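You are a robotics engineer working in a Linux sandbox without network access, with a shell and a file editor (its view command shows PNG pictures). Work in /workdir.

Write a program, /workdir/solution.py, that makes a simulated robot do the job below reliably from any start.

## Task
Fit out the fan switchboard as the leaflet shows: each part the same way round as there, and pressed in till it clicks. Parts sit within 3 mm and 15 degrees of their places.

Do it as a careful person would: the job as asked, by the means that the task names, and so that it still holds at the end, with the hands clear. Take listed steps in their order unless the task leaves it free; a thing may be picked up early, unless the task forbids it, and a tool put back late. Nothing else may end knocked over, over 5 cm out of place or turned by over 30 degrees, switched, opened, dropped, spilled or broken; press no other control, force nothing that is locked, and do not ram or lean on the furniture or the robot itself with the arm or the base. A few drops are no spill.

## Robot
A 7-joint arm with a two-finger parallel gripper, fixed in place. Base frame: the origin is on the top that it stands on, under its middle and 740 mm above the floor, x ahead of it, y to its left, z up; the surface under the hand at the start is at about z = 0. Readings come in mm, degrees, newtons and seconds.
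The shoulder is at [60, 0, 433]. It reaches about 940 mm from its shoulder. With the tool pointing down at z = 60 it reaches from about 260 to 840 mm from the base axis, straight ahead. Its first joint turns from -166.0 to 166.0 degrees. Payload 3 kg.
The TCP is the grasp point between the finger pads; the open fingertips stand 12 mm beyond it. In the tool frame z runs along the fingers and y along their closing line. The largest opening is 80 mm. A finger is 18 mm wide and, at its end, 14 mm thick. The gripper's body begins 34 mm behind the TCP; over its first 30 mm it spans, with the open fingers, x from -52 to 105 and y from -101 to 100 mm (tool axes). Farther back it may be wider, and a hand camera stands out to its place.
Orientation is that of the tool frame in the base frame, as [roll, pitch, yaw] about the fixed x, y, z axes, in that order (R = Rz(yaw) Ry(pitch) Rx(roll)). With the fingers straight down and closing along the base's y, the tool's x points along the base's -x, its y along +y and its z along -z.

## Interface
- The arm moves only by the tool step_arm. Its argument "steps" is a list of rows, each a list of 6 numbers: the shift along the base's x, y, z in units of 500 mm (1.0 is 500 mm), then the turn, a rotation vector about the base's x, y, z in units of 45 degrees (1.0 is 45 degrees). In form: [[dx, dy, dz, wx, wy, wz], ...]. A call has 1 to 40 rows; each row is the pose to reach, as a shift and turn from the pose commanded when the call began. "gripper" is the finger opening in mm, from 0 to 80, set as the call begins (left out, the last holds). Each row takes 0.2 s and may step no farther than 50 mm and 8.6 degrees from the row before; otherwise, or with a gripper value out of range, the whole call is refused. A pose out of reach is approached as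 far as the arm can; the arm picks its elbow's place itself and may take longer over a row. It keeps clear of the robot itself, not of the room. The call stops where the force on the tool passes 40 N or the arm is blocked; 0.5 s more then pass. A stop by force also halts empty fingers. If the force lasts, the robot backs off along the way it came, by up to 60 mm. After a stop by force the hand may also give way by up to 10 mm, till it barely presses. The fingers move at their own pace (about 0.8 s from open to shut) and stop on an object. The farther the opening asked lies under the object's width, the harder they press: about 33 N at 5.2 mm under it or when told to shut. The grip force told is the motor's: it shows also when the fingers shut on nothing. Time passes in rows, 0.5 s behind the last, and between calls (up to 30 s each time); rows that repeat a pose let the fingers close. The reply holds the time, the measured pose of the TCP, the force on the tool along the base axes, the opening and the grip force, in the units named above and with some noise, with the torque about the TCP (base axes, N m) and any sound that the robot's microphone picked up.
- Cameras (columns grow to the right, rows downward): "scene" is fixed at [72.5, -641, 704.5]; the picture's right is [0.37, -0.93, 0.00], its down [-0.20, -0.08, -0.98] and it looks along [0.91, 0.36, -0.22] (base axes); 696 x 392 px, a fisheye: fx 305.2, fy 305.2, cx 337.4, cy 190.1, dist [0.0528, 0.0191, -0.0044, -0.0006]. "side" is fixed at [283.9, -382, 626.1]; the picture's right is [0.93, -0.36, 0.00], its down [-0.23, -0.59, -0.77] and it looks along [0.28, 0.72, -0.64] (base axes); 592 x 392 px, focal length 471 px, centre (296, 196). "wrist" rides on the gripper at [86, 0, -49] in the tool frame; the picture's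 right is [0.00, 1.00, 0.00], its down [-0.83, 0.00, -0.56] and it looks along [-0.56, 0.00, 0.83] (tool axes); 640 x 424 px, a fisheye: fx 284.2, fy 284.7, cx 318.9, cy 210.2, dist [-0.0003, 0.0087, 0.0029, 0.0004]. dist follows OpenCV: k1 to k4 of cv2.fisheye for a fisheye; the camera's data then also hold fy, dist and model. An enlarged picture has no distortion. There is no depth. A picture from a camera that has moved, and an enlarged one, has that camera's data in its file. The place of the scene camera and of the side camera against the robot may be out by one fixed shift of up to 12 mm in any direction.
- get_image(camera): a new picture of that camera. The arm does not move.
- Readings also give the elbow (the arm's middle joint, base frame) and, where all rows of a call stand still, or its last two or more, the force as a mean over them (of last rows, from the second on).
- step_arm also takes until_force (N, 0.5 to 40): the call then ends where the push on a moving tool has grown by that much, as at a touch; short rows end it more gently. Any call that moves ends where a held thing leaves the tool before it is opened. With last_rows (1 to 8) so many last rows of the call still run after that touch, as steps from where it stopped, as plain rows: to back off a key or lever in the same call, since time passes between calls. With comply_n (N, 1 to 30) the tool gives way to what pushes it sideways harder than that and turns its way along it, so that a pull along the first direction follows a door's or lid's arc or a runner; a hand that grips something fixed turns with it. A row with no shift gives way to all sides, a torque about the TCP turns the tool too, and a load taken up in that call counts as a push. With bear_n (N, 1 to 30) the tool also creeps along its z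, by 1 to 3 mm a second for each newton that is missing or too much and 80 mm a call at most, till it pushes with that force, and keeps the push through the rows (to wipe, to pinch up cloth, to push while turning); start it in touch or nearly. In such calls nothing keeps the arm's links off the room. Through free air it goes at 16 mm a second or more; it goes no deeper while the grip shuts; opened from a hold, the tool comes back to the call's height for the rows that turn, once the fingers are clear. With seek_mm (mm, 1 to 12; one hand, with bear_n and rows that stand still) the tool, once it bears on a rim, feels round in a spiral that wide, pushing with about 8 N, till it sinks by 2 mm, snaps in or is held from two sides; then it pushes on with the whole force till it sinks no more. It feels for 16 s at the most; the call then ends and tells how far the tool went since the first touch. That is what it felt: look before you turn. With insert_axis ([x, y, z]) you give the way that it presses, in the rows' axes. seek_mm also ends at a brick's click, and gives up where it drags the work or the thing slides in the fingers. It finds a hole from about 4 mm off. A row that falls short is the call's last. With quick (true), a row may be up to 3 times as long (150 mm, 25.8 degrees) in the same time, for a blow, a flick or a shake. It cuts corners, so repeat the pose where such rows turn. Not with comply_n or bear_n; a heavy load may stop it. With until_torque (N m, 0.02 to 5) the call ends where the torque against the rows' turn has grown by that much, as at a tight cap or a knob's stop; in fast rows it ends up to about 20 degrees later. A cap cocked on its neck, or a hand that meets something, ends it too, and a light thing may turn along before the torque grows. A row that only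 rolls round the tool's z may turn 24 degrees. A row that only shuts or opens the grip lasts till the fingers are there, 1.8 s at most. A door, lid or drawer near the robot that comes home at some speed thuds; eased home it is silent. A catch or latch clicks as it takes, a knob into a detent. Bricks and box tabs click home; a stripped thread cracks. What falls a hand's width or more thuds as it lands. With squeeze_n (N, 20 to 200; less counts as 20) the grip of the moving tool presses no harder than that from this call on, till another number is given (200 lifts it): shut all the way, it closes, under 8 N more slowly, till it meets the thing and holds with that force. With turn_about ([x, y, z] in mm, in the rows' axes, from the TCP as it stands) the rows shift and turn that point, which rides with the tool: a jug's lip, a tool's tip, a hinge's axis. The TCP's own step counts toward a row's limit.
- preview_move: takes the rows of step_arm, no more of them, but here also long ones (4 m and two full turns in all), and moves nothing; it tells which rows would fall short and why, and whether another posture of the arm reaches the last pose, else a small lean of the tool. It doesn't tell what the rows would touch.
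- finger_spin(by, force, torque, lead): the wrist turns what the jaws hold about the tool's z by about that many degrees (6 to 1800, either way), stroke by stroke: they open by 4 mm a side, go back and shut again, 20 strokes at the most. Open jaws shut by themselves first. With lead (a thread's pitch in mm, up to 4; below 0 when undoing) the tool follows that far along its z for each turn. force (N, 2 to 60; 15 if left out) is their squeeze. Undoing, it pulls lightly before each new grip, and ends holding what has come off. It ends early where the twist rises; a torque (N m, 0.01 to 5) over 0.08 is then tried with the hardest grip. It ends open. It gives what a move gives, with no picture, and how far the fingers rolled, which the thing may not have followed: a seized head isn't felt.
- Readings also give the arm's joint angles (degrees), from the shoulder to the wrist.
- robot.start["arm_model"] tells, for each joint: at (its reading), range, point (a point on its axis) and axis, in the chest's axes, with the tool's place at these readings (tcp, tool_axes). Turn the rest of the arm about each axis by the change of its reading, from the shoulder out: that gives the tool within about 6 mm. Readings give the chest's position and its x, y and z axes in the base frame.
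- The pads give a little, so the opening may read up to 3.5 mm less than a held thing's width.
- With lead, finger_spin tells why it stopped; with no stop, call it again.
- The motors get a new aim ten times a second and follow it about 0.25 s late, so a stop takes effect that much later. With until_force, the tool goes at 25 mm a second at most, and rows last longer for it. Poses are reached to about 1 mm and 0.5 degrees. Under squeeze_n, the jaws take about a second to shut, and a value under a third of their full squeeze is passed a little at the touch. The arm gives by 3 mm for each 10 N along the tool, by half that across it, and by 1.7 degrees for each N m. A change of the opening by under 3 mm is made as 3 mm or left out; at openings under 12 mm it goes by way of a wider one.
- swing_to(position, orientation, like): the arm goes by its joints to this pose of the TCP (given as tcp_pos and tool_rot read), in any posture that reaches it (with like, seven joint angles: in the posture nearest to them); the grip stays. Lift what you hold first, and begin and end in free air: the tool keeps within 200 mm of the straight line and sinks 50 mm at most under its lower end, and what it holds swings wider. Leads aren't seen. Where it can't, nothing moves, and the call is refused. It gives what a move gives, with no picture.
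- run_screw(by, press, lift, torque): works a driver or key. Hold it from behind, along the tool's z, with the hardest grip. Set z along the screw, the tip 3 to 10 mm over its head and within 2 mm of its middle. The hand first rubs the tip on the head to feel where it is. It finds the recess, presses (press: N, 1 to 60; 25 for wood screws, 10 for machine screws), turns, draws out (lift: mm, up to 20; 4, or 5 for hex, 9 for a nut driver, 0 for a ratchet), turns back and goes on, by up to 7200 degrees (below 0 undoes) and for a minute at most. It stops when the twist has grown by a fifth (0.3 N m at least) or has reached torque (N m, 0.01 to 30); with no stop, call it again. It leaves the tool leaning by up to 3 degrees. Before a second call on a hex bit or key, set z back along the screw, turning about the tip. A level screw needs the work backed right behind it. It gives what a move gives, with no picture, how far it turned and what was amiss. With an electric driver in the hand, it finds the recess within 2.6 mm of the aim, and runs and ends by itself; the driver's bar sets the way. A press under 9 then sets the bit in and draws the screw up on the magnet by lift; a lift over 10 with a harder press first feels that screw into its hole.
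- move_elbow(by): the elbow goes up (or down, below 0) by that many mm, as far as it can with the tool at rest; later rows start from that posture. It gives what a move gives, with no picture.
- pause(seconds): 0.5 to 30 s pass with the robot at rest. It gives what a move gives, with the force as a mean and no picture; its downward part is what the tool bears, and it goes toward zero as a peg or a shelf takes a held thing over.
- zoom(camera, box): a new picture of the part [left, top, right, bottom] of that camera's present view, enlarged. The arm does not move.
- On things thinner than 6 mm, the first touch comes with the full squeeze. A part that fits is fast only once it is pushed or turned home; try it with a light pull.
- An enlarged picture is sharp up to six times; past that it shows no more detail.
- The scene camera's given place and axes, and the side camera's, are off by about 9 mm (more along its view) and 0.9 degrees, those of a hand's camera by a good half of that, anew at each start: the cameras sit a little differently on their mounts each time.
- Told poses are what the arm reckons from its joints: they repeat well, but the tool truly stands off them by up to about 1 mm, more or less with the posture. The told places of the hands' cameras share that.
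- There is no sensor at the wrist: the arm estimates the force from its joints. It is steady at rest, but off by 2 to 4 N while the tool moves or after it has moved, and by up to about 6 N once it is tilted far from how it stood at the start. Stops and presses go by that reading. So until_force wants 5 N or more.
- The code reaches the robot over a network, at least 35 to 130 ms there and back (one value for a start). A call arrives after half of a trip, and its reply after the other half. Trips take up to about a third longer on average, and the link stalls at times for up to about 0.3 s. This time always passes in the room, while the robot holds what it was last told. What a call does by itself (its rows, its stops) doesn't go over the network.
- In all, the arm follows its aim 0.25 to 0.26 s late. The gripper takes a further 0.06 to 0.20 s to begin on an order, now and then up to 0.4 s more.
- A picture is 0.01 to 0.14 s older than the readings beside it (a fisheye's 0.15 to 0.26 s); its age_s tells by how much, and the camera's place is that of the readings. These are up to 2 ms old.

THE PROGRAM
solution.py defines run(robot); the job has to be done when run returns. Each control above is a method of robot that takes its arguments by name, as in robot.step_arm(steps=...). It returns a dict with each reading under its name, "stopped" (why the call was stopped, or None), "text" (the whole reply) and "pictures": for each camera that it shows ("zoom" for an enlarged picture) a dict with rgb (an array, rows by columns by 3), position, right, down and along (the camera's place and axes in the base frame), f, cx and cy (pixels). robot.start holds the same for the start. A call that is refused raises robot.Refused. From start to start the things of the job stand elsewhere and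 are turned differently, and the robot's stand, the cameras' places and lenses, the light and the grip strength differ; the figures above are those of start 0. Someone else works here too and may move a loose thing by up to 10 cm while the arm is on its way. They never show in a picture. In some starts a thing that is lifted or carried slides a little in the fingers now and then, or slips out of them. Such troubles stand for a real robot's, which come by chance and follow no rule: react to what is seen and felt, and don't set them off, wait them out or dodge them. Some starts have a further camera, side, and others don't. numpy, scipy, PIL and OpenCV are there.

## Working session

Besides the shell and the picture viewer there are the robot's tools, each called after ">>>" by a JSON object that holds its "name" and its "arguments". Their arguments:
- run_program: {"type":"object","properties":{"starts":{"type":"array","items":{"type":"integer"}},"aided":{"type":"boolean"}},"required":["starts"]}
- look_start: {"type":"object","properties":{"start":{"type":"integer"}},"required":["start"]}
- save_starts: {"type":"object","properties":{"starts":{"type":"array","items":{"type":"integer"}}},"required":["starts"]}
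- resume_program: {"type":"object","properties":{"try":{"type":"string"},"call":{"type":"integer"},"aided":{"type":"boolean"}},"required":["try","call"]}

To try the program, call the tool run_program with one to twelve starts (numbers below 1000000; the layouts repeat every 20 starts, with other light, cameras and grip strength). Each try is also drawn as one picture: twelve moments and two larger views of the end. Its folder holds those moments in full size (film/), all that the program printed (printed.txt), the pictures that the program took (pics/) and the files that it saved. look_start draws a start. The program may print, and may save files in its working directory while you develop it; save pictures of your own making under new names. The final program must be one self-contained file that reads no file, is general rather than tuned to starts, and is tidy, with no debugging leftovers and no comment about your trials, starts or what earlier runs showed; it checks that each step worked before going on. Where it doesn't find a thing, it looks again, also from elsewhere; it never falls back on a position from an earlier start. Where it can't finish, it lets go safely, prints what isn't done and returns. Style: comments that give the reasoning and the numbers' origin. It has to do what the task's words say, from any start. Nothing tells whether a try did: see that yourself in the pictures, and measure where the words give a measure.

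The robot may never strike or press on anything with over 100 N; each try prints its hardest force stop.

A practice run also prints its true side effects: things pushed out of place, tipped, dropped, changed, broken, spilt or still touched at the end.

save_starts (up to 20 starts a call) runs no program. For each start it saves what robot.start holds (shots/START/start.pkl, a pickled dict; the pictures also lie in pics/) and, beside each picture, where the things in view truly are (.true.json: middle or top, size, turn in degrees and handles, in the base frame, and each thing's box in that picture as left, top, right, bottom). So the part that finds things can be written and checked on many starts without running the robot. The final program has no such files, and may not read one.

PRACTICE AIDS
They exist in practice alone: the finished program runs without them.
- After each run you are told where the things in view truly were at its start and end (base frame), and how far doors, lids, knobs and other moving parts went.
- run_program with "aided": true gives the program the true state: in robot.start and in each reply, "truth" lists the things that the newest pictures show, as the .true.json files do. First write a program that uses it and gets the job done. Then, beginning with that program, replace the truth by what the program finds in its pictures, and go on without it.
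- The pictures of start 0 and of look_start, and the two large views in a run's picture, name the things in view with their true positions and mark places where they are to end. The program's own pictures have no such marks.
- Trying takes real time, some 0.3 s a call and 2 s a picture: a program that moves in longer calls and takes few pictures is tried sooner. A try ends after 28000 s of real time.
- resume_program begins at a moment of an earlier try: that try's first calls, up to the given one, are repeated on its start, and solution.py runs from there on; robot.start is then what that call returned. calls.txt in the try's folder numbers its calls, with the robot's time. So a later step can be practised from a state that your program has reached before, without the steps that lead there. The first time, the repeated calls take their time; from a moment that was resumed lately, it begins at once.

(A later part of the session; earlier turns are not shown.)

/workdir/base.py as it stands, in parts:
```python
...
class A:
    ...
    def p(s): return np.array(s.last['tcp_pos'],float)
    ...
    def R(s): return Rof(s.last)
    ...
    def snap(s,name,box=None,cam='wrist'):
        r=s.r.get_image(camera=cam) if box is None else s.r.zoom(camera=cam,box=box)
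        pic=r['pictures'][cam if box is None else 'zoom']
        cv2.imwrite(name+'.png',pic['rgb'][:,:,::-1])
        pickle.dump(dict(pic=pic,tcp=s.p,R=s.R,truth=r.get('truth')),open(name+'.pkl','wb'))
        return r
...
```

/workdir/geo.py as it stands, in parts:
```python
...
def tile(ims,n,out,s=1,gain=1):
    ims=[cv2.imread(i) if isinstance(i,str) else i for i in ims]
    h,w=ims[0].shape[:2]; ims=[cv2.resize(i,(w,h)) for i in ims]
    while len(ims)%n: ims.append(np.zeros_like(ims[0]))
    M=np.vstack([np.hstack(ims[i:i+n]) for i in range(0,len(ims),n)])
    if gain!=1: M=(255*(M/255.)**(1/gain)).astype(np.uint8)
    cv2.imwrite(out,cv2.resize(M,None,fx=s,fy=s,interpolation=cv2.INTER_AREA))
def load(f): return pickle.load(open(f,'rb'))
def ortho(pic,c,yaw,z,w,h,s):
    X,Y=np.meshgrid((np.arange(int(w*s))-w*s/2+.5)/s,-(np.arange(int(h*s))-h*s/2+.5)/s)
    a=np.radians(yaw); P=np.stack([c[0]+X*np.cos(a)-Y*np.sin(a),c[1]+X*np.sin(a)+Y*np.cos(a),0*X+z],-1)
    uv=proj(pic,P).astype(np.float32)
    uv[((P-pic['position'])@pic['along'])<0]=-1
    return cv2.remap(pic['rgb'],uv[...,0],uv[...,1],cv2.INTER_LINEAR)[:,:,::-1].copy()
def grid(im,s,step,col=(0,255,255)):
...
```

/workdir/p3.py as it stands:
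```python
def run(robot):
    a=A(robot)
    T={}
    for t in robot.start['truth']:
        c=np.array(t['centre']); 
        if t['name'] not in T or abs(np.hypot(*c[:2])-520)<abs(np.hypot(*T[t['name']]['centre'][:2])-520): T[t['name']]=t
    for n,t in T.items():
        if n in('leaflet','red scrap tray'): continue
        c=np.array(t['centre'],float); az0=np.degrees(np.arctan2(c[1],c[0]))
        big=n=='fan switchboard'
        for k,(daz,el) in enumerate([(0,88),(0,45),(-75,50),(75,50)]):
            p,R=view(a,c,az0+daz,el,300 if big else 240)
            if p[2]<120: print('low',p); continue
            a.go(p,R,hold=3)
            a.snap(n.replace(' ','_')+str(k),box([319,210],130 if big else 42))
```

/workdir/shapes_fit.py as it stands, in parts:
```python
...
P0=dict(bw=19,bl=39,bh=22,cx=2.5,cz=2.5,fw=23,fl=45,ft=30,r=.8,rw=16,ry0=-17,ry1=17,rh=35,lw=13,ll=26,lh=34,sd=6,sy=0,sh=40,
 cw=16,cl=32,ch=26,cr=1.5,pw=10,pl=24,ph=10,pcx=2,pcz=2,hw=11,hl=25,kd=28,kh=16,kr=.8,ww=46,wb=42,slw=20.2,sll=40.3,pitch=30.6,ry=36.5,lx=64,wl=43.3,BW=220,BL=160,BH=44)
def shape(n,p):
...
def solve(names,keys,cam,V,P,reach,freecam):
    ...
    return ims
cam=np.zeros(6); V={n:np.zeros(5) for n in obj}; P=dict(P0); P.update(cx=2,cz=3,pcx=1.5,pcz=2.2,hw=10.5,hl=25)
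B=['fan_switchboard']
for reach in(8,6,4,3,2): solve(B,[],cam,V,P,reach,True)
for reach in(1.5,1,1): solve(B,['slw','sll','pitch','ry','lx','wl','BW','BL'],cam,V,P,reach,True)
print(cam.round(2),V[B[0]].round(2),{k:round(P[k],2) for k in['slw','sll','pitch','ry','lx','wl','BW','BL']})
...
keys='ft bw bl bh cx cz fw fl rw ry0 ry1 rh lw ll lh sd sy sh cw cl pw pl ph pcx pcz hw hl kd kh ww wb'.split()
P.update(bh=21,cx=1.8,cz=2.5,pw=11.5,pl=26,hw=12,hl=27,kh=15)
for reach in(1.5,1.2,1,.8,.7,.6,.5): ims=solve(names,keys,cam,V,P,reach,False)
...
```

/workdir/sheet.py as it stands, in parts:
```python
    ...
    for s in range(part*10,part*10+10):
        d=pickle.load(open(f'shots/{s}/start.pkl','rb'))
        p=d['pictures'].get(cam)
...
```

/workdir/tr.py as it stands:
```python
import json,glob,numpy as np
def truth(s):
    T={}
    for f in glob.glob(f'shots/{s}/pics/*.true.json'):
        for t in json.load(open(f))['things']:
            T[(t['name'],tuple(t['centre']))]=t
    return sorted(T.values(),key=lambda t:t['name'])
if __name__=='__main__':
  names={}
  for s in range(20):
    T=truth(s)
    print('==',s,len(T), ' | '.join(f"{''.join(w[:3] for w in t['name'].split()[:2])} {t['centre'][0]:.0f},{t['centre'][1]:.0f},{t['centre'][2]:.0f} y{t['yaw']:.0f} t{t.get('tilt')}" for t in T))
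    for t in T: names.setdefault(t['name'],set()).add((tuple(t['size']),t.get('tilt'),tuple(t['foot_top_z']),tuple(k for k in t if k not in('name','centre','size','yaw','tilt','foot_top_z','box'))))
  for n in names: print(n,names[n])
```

```bash
cd /workdir; python3 - <<'E'
s=open('shapes_fit.py').read()
s=s.replace("slw=20.2,sll=40.3,pitch=30.6,ry=36.5,lx=64,wl=43.3,BW=220,BL=160","slw=19.6,sll=39.6,pitch=30,ry=36,lx=63,wl=42.6,BW=216,BL=156").replace("solve(B,['slw','sll','pitch','ry','lx','wl','BW','BL']","solve(B,['slw','sll','ry','lx','wl','BW','BL']")
s=s.replace("P.update(bh=21,cx=1.8,cz=2.5,pw=11.5,pl=26,hw=12,hl=27,kh=15)","pass").replace("P.update(cx=2,cz=3,pcx=1.5,pcz=2.2,hw=10.5,hl=25)","P.update(bh=20,cx=1.5,cz=3,pcx=1.2,pcz=2.5,hw=12.8,hl=26.6,pw=12,pl=26,kh=15,kd=27)")
open('shapes_fit.py','w').write(s)
E
python3 shapes_fit.py | tail -n 13
```

```text
reach 1 med 0.054 view errs 0.27
[-3.   -5.31  6.69  0.09  0.01 -0.34] [-1.64 -0.65 -0.01 -0.   -0.01] {'slw': np.float64(19.63), 'sll': np.float64(39.67), 'pitch': 30, 'ry': np.float64(35.99), 'lx': np.float64(62.99), 'wl': np.float64(42.71), 'BW': np.float64(215.98), 'BL': np.float64(156.05)}
reach 2 med 0.095 view errs 0.22
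reach 1.5 med 0.066 view errs 0.21
reach 1.5 med 0.049 view errs 0.21
reach 1.2 med 0.052 view errs 0.18
reach 1 med 0.047 view errs 0.17
reach 0.8 med 0.039 view errs 0.17
reach 0.7 med 0.036 view errs 0.17
reach 0.6 med 0.031 view errs 0.16
reach 0.5 med 0.028 view errs 0.16
{'ft': 29.97, 'bw': 19.11, 'bl': 39.02, 'bh': 20.03, 'cx': 1.51, 'cz': 2.96, 'fw': 22.86, 'fl': 44.82, 'rw': 15.8, 'ry0': -16.6, 'ry1': 16.46, 'rh': 35.1, 'lw': 13.6, 'll': 25.73, 'lh': 33.52, 'sd': 6.02, 'sy': 0.01, 'sh': 38.81, 'cw': 15.36, 'cl': 31.64, 'pw': 12.15, 'pl': 26.04, 'ph': 9.65, 'pcx': 1.21, 'pcz': 2.49, 'hw': 12.83, 'hl': 26.49, 'kd': 27.14, 'kh': 13.76, 'ww': 45.88, 'wb': 40.92}
{'white_switch_module': array([-1.38, -0.25,  0.15, -0.08,  0.38]), 'red_indicator_module': array([-1.15, -0.52, -0.22,  0.4 ,  0.37]), 'ivory_fuse_holder': array([-1.9 , -0.27, -0.27, -0.22,  0.06]), 'grey_dimmer_module': array([-0.84, -1.09,  0.46, -0.22,  0.37]), 'green_fuse_carrier': array([-2.14, -1.26, -0.01,  0.02,  0.02]), 'cream_fan_regulator': array([-1.35, -0.8 ,  0.01,  0.13, -0.01]), 'blue_regulator_knob': array([-0.1 , -0.17,  0.01,  0.92, -0.  ]), 'fan_switchboard': array([-1.64, -0.65, -0.01, -0.  , -0.01])}
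```

View /workdir/v/b.png

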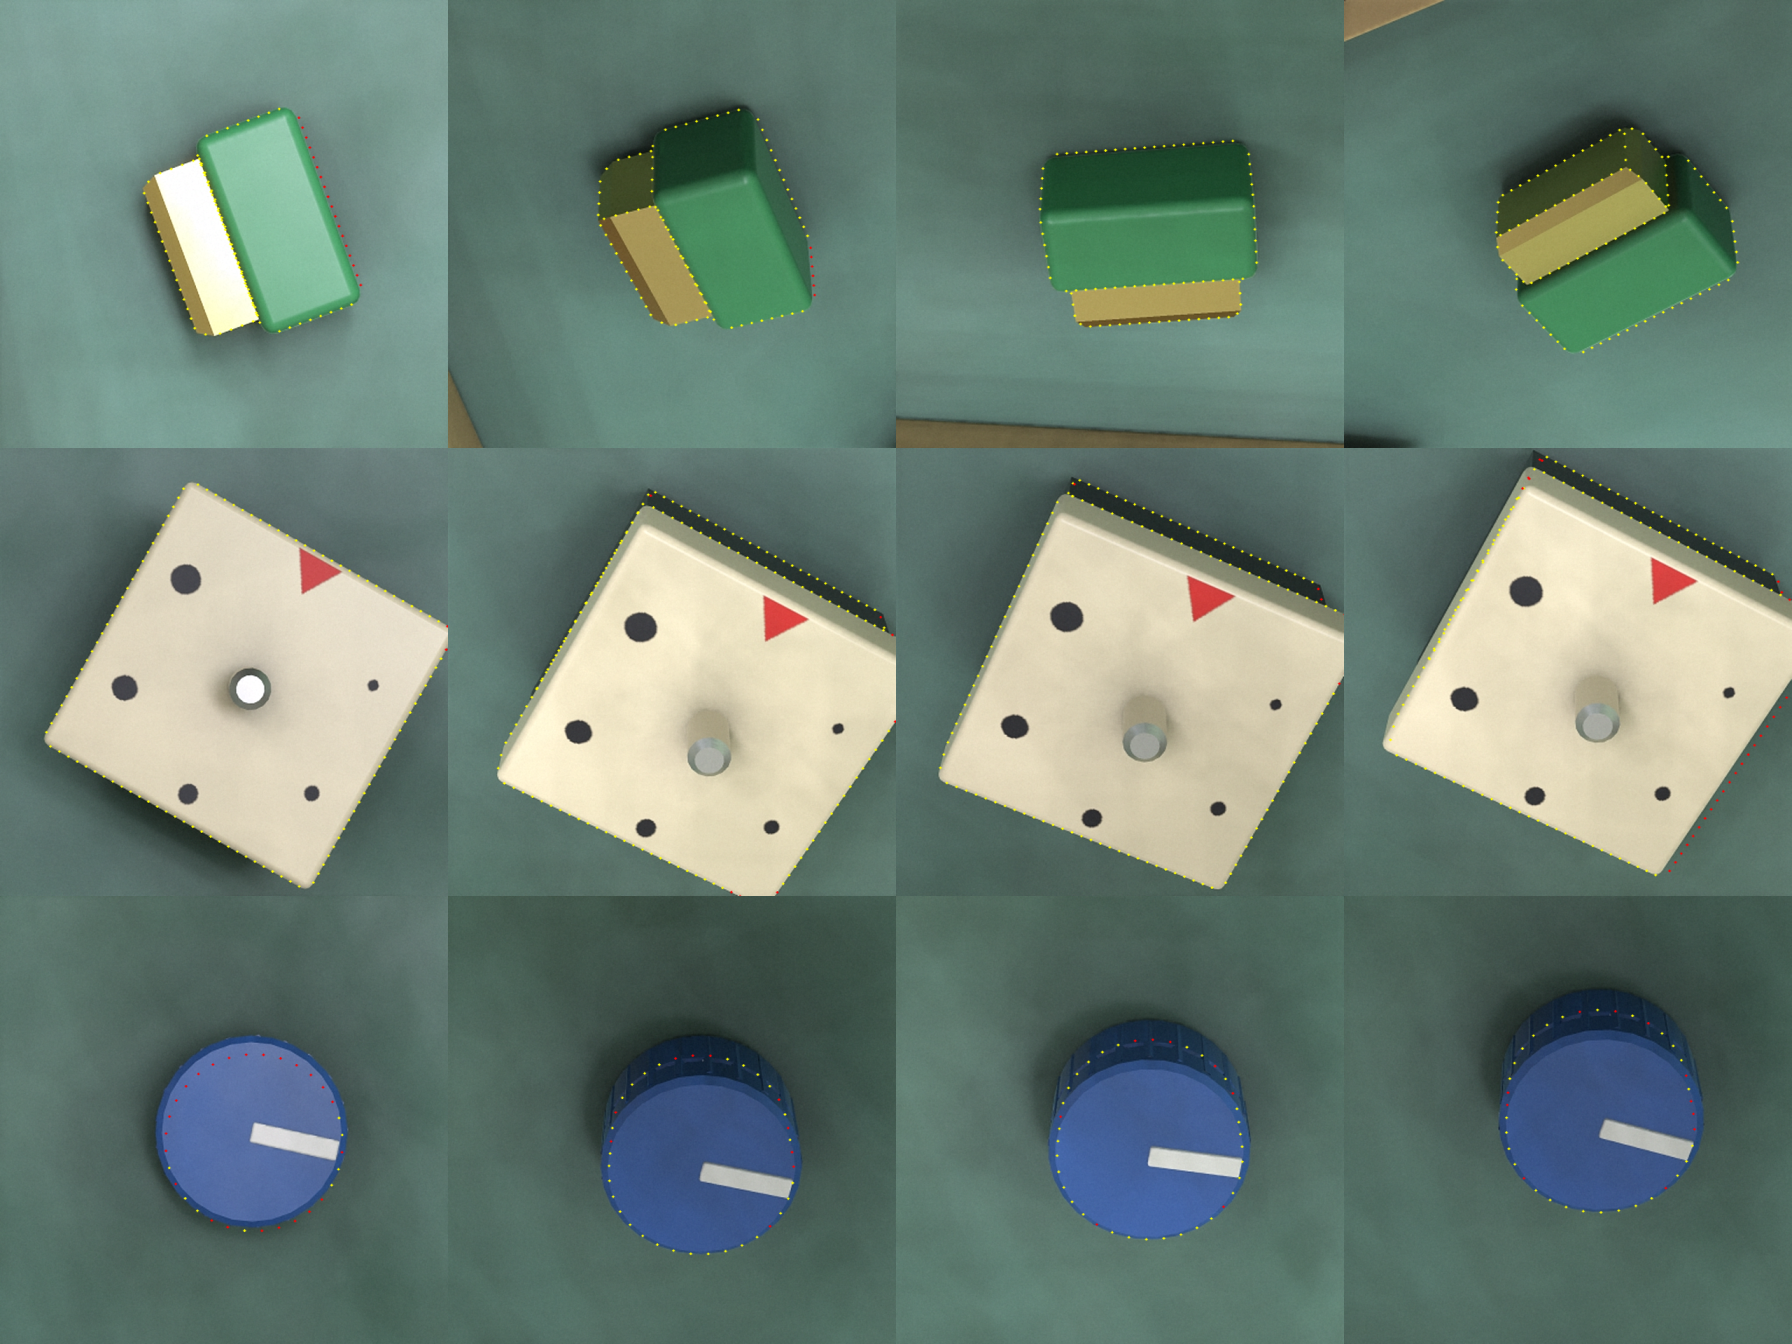

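```bash
cd /workdir; cat > lay.py <<'E'
from tr import *; import cv2
from geo import *
B={0:(554,153,-135),2:(483,153,-135),7:(518,189,-135),11:(483,153,-135),18:(350,-283,180)}
L={}
def board(s):
    for t in truth(s):
        if t['name']=='fan switchboard': return (*t['centre'][:2],t['yaw'])
    return B[s]
if __name__=='__main__':
  im=np.full((900,1600,3),255,np.uint8); f=lambda p:(int(800+p[0]),int(450-p[1]))
  cv2.rectangle(im,f((-110,80)),f((110,-80)),(0,60,120),2)
  for s in range(20):
    if s in (2,7,11,18): continue
    x,y,a=board(s); a=np.radians(a); R=np.array([[np.cos(a),np.sin(a)],[-np.sin(a),np.cos(a)]])
    q=R@(-np.array([x,y])); cv2.circle(im,f(q),12,(255,0,0),2); cv2.putText(im,str(s),f(q+[12,s%3*12-10]),0,.4,(255,0,0))
    for t in truth(s):
        q=R@(np.array(t['centre'][:2])-[x,y])
        if t['name']=='leaflet': cv2.rectangle(im,f(q+[-210,96]),f(q+[210,-96]),(150,150,150),1)
        elif t['name']!='fan switchboard': cv2.circle(im,f(q),8 if 'tray' not in t['name'] else 50,(0,0,255) if t['tilt'] else (0,150,0),1)
  cv2.imwrite('v/a.png',grid(im,1,50,(0,0,0)))
  ims=[]
  for s,c in ((17,'side'),(15,'side'),(3,'side'),(4,'wrist')):
    x,y,a=board(s); ims.append(grid(ortho(load(f'shots/{s}/start.pkl')['pictures'][c],(x,y),a,0,2000,1100,.45),.45,100))
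  tile(ims,2,'v/b.png',1,1.3)
E
python3 lay.py
```

```text
(no output)
```

View /workdir/v/a.png

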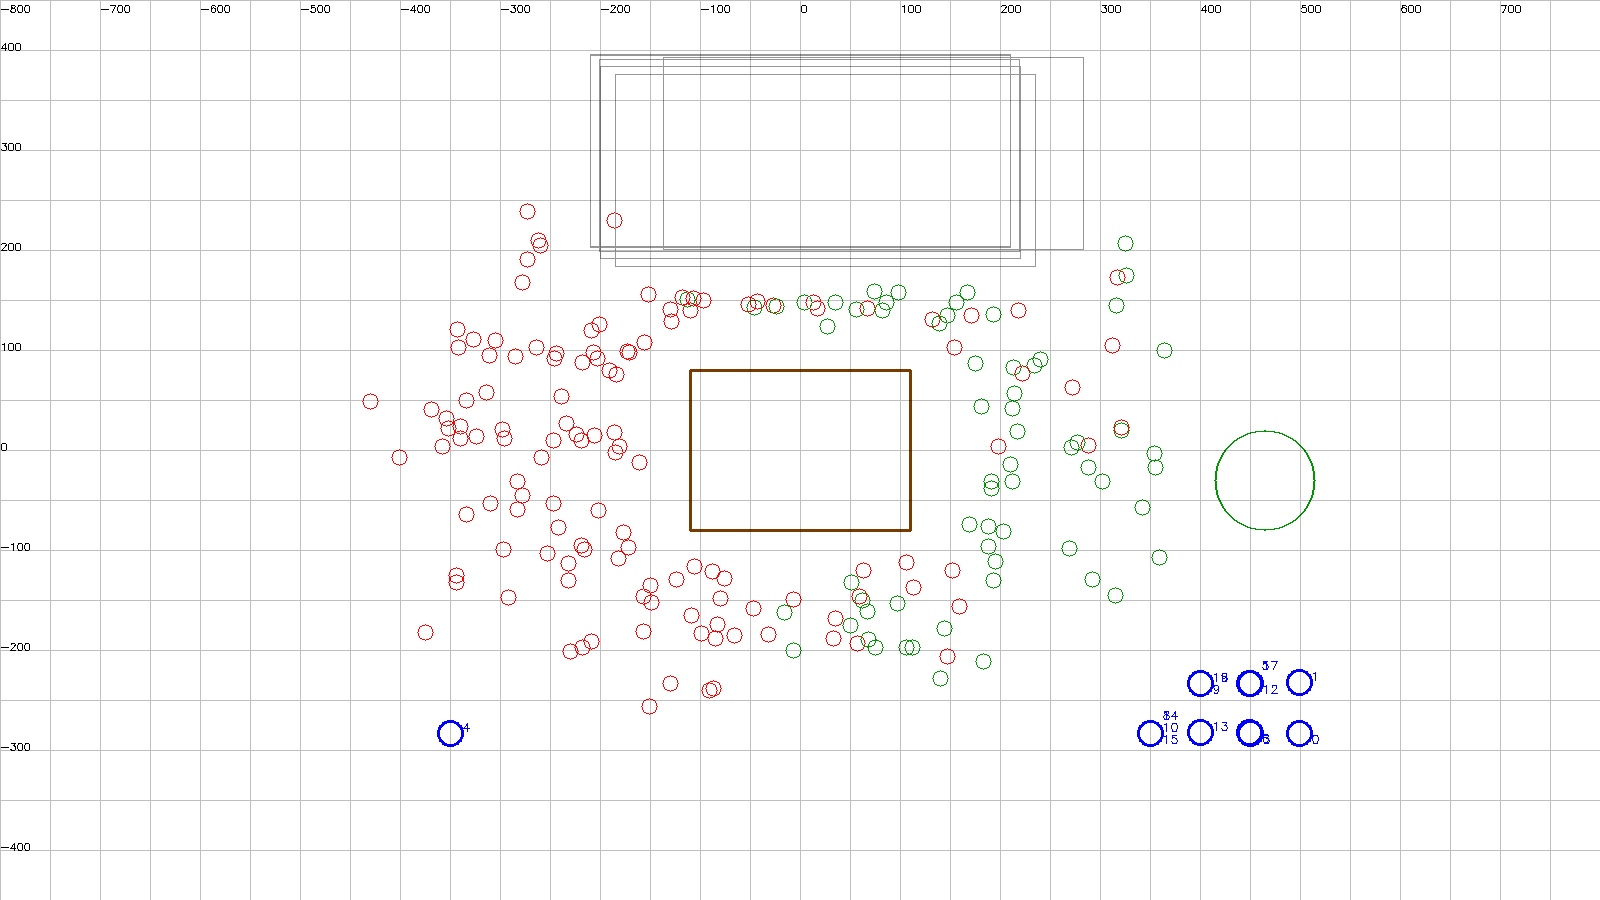

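View /workdir/v/b.png

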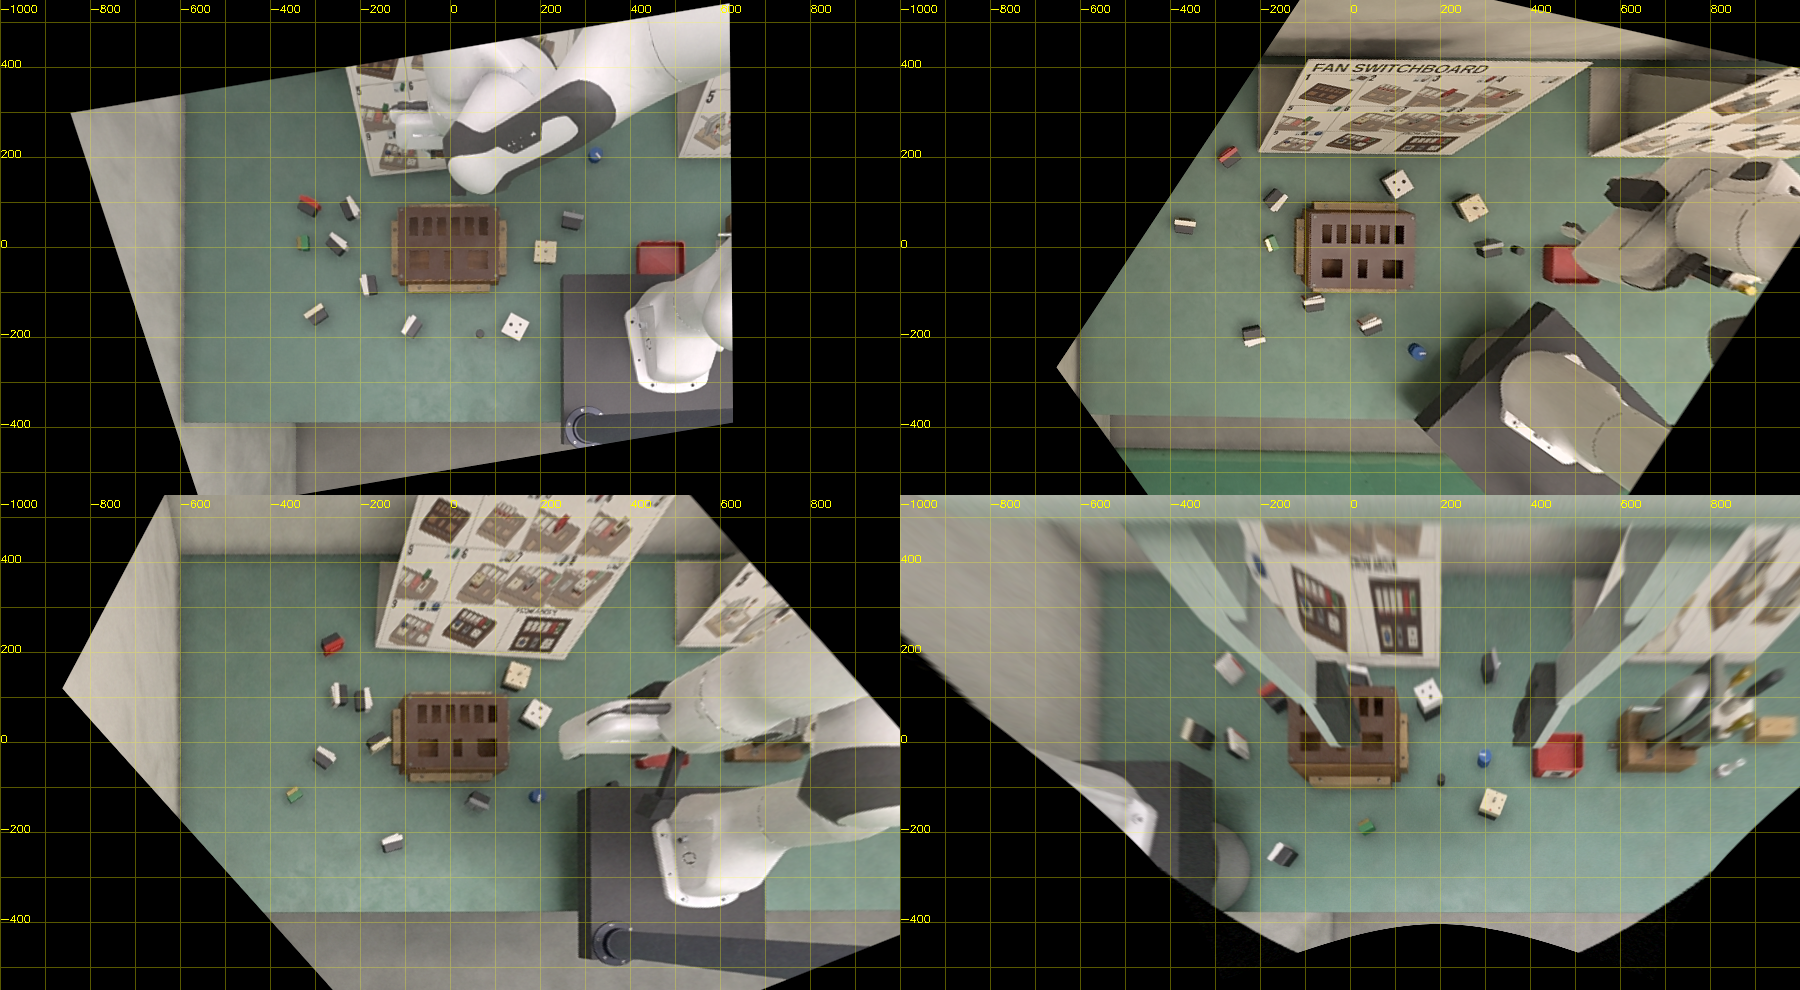

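```bash
cd /workdir && ls && cat base.py kin.py geo.py
```

```text
base.py
fitlib.py
geo.py
kin.py
lay.py
p1.py
p2.py
p3.py
p4.py
p5.py
p6.py
pics
runs
shapes_fit.py
sheet.py
shots
solution.py
start0
tr.py
v
views.pkl
zchk.py
import numpy as np, cv2, pickle, json
from scipy.spatial.transform import Rotation as Rot
def Rof(r): return Rot.from_euler('xyz', r['tool_rot'], degrees=True).as_matrix()
def unit(v): v=np.asarray(v,float); return v/np.linalg.norm(v)
def down(xdir):
    x=unit([xdir[0],xdir[1],0]); z=np.array([0,0,-1.]); return np.c_[x,np.cross(z,x),z]
def rv(axis,deg): return Rot.from_rotvec(unit(axis)*np.radians(deg)).as_matrix()
class A:
    def __init__(s,robot):
        s.r=robot; s.last=robot.start; s.n=0; s.log=[]
    @property
    def p(s): return np.array(s.last['tcp_pos'],float)
    @property
    def R(s): return Rof(s.last)
    def rows(s,p,R,mm=45,deg=8):
        d=np.asarray(p,float)-s.p; w=Rot.from_matrix(R@s.R.T).as_rotvec(degrees=True)
        n=max(1,int(np.ceil(max(np.linalg.norm(d)/mm,np.linalg.norm(w)/deg))))
        return [list(d*k/n/500)+list(w*k/n/45) for k in range(1,n+1)]
    def go(s,p,R=None,mm=45,deg=8,hold=1,**kw):
        R=s.R if R is None else R
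        rows=s.rows(p,R,mm,deg); rows+= [rows[-1]]*hold
        s.last=s.r.step_arm(steps=rows[:40],**kw)
        e=s.p-p; er=Rot.from_matrix(s.R@R.T).as_rotvec(degrees=True)
        print('go',np.round(p,1),'err',e.round(1),er.round(1),'F',s.last['wrist_force'],'w',s.last['width'],s.last['stopped'],'t',s.last['clock'])
        return s.last
    def snap(s,name,box=None,cam='wrist'):
        r=s.r.get_image(camera=cam) if box is None else s.r.zoom(camera=cam,box=box)
        pic=r['pictures'][cam if box is None else 'zoom']
        cv2.imwrite(name+'.png',pic['rgb'][:,:,::-1])
        pickle.dump(dict(pic=pic,tcp=s.p,R=s.R,truth=r.get('truth')),open(name+'.pkl','wb'))
        return r
CAM=np.array([86,0,-49.])
def campose(c,along,right):
    along=unit(along); right=unit(right-along*np.dot(along,right)); dn=np.cross(along,right)
    Rc=np.c_[right,dn,along]
    Rt=np.c_[[0,1,0],[-0.8262,0,-0.5633],[-0.5633,0,0.8262]]
    R=Rc@Rt.T; u,_,v=np.linalg.svd(R); R=u@v
    return np.asarray(c)-R@CAM,R
def proj(pic,P):
    d=np.asarray(P,float)-pic['position']; x,y,z=d@pic['right'],d@pic['down'],d@pic['along']
    if pic.get('model')=='fisheye':
        r=np.hypot(x,y); t=np.arctan2(r,z); k=pic['dist']; td=t*(1+k[0]*t**2+k[1]*t**4+k[2]*t**6+k[3]*t**8)
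        return np.array([pic['cx']+pic['f']*td*x/r,pic['cy']+pic['fy']*td*y/r])
    return np.array([pic['cx']+pic['f']*x/z,pic['cy']+pic['f']*y/z])
def box(c,h): return [int(c[0]-h),int(c[1]-h),int(c[0]+h),int(c[1]+h)]
def view(a,T,az,el,dist):
    # camera looks at T from azimuth az (direction it looks), el below horizon
    h=np.array([np.cos(np.radians(az)),np.sin(np.radians(az)),0])
    along=h*np.cos(np.radians(el))-np.array([0,0,1])*np.sin(np.radians(el))
    right=np.cross([0,0,1],h)
    return campose(np.asarray(T)-along*dist,along,right)
import numpy as np
SHOULDER=np.array([60.,0,433]); UPPER,FORE,JOG,WRIST_OFF,WRIST_LEN=316.,384.,82.5,88.,207.
QLIM=np.array([[-164,164],[-99,99],[-164,164],[6,174],[-164,164],[-33,179],[-209,119.]])
def dot(a,b): return np.sum(a*b,-1)
def turn(v,axis,ang):
    c,s=np.cos(ang)[...,None],np.sin(ang)[...,None]
    return v*c+np.cross(axis,v)*s+axis*dot(axis,v)[...,None]*(1-c)
def angle_about(a,b,axis): return np.arctan2(dot(np.cross(a,b),axis),dot(a,b))
UP=np.array([0,0,1.])
def fk(q):
    q=np.radians(np.asarray(q,float)); q1,q2,q3,q4,q5,q6,q7=np.moveaxis(q,-1,0)
    m2=np.stack([-np.sin(q1),np.cos(q1),0*q1],-1)
    a3=turn(UP+0*m2,m2,q2); m4=turn(m2,a3,q3); a5=turn(a3,m4,q4); m6=turn(m4,a5,q5); z=turn(a5,m6,q6)
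    E=SHOULDER+UPPER*a3+JOG*np.cross(m4,a3); W=E-JOG*np.cross(m4,a5)+FORE*a5
    u=np.cross(z,m6); x=turn(-u,z,q7)
    return W+WRIST_OFF*u+WRIST_LEN*z,np.stack([x,np.cross(z,x),z],-1),E,W,a5,m6
def ik_all(p,R,step=4):
    q7=np.radians(np.repeat(np.arange(QLIM[6,0],QLIM[6,1],step),2)); br=np.resize([1,-1],len(q7))
    x,y,z=(R[...,None,:,k] for k in range(3))
    u=y*np.sin(q7)[:,None]-x*np.cos(q7)[:,None]; m6=np.cross(u,z)
    d=p[...,None,:]-WRIST_LEN*z-WRIST_OFF*u-SHOULDER; L=np.linalg.norm(d,axis=-1); d=d/L[...,None]
    lu,lf=np.hypot(UPPER,JOG),np.hypot(FORE,JOG); ou,of=np.arctan2(JOG,UPPER),np.arctan2(JOG,FORE)
    with np.errstate(invalid='ignore'):
        q4=np.arccos((L*L-lu*lu-lf*lf)/(2*lu*lf))+ou+of
        beta=np.arccos((L*L+lf*lf-lu*lu)/(2*L*lf))+of
        A,B=dot(z,d),dot(u,d)
        q6=np.arctan2(B,A)+br*np.arccos(np.cos(beta)/np.hypot(A,B))
    q6=(q6+np.pi/2)%(2*np.pi)-np.pi/2
    a5=z*np.cos(q6)[...,None]+u*np.sin(q6)[...,None]
    m4=np.cross(d,a5)/np.sin(beta)[...,None]; a3=turn(a5,m4,-q4)
    sg=np.sign(dot(np.cross(UP,a3),m4))
    q2=sg*np.arccos(np.clip(a3[...,2],-1,1)); q1=np.arctan2(sg*a3[...,1],sg*a3[...,0])
    m2=np.stack([-np.sin(q1),np.cos(q1),0*q1],-1)
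    return np.degrees(np.stack([q1,q2,angle_about(m2,m4,a3),q4,angle_about(m4,m6,a5),q6,q7+0*q1],-1))
def best_q(p,R,step=2):
    Q=ik_all(np.asarray(p,float),R,step); mar=np.minimum(Q-QLIM[:,0],QLIM[:,1]-Q).min(-1)
    c=(Q[:,2]/40)**2+(Q[:,4]/90)**2+(np.maximum(0,20-mar)/10)**2; c[~(mar>0)]=np.inf
    k=np.argmin(c); return Q[k] if np.isfinite(c[k]) else None
import numpy as np,cv2,pickle
def proj(pic,P):
    d=np.asarray(P,float)-pic['position']; x,y,z=d@pic['right'],d@pic['down'],d@pic['along']
    if pic.get('model')=='fisheye':
        r=np.hypot(x,y); t=np.arctan2(r,z); k=pic['dist']; td=t*(1+k[0]*t**2+k[1]*t**4+k[2]*t**6+k[3]*t**8)
        return np.stack([pic['cx']+pic['f']*td*x/r,pic['cy']+pic['fy']*td*y/r],-1)
    return np.stack([pic['cx']+pic['f']*x/z,pic['cy']+pic['f']*y/z],-1)
def tile(ims,n,out,s=1,gain=1):
    ims=[cv2.imread(i) if isinstance(i,str) else i for i in ims]
    h,w=ims[0].shape[:2]; ims=[cv2.resize(i,(w,h)) for i in ims]
    while len(ims)%n: ims.append(np.zeros_like(ims[0]))
    M=np.vstack([np.hstack(ims[i:i+n]) for i in range(0,len(ims),n)])
    if gain!=1: M=(255*(M/255.)**(1/gain)).astype(np.uint8)
    cv2.imwrite(out,cv2.resize(M,None,fx=s,fy=s,interpolation=cv2.INTER_AREA))
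def load(f): return pickle.load(open(f,'rb'))
def ortho(pic,c,yaw,z,w,h,s):
    X,Y=np.meshgrid((np.arange(int(w*s))-w*s/2+.5)/s,-(np.arange(int(h*s))-h*s/2+.5)/s)
    a=np.radians(yaw); P=np.stack([c[0]+X*np.cos(a)-Y*np.sin(a),c[1]+X*np.sin(a)+Y*np.cos(a),0*X+z],-1)
    uv=proj(pic,P).astype(np.float32)
    uv[((P-pic['position'])@pic['along'])<0]=-1
    return cv2.remap(pic['rgb'],uv[...,0],uv[...,1],cv2.INTER_LINEAR)[:,:,::-1].copy()
def grid(im,s,step,col=(0,255,255)):
    h,w=im.shape[:2]; o=im.copy()
    for k in range(-100,100):
        x=int(w/2+k*step*s); y=int(h/2-k*step*s)
        cv2.line(o,(x,0),(x,h),col,1); cv2.line(o,(0,y),(w,y),col,1)
    im=cv2.addWeighted(im,.75,o,.25,0)
    for k in range(-100,100,2):
        x=int(w/2+k*step*s); y=int(h/2-k*step*s)
        cv2.putText(im,str(k*step),(x,12),0,.35,col); cv2.putText(im,str(k*step),(0,y),0,.35,col)
    return im
```

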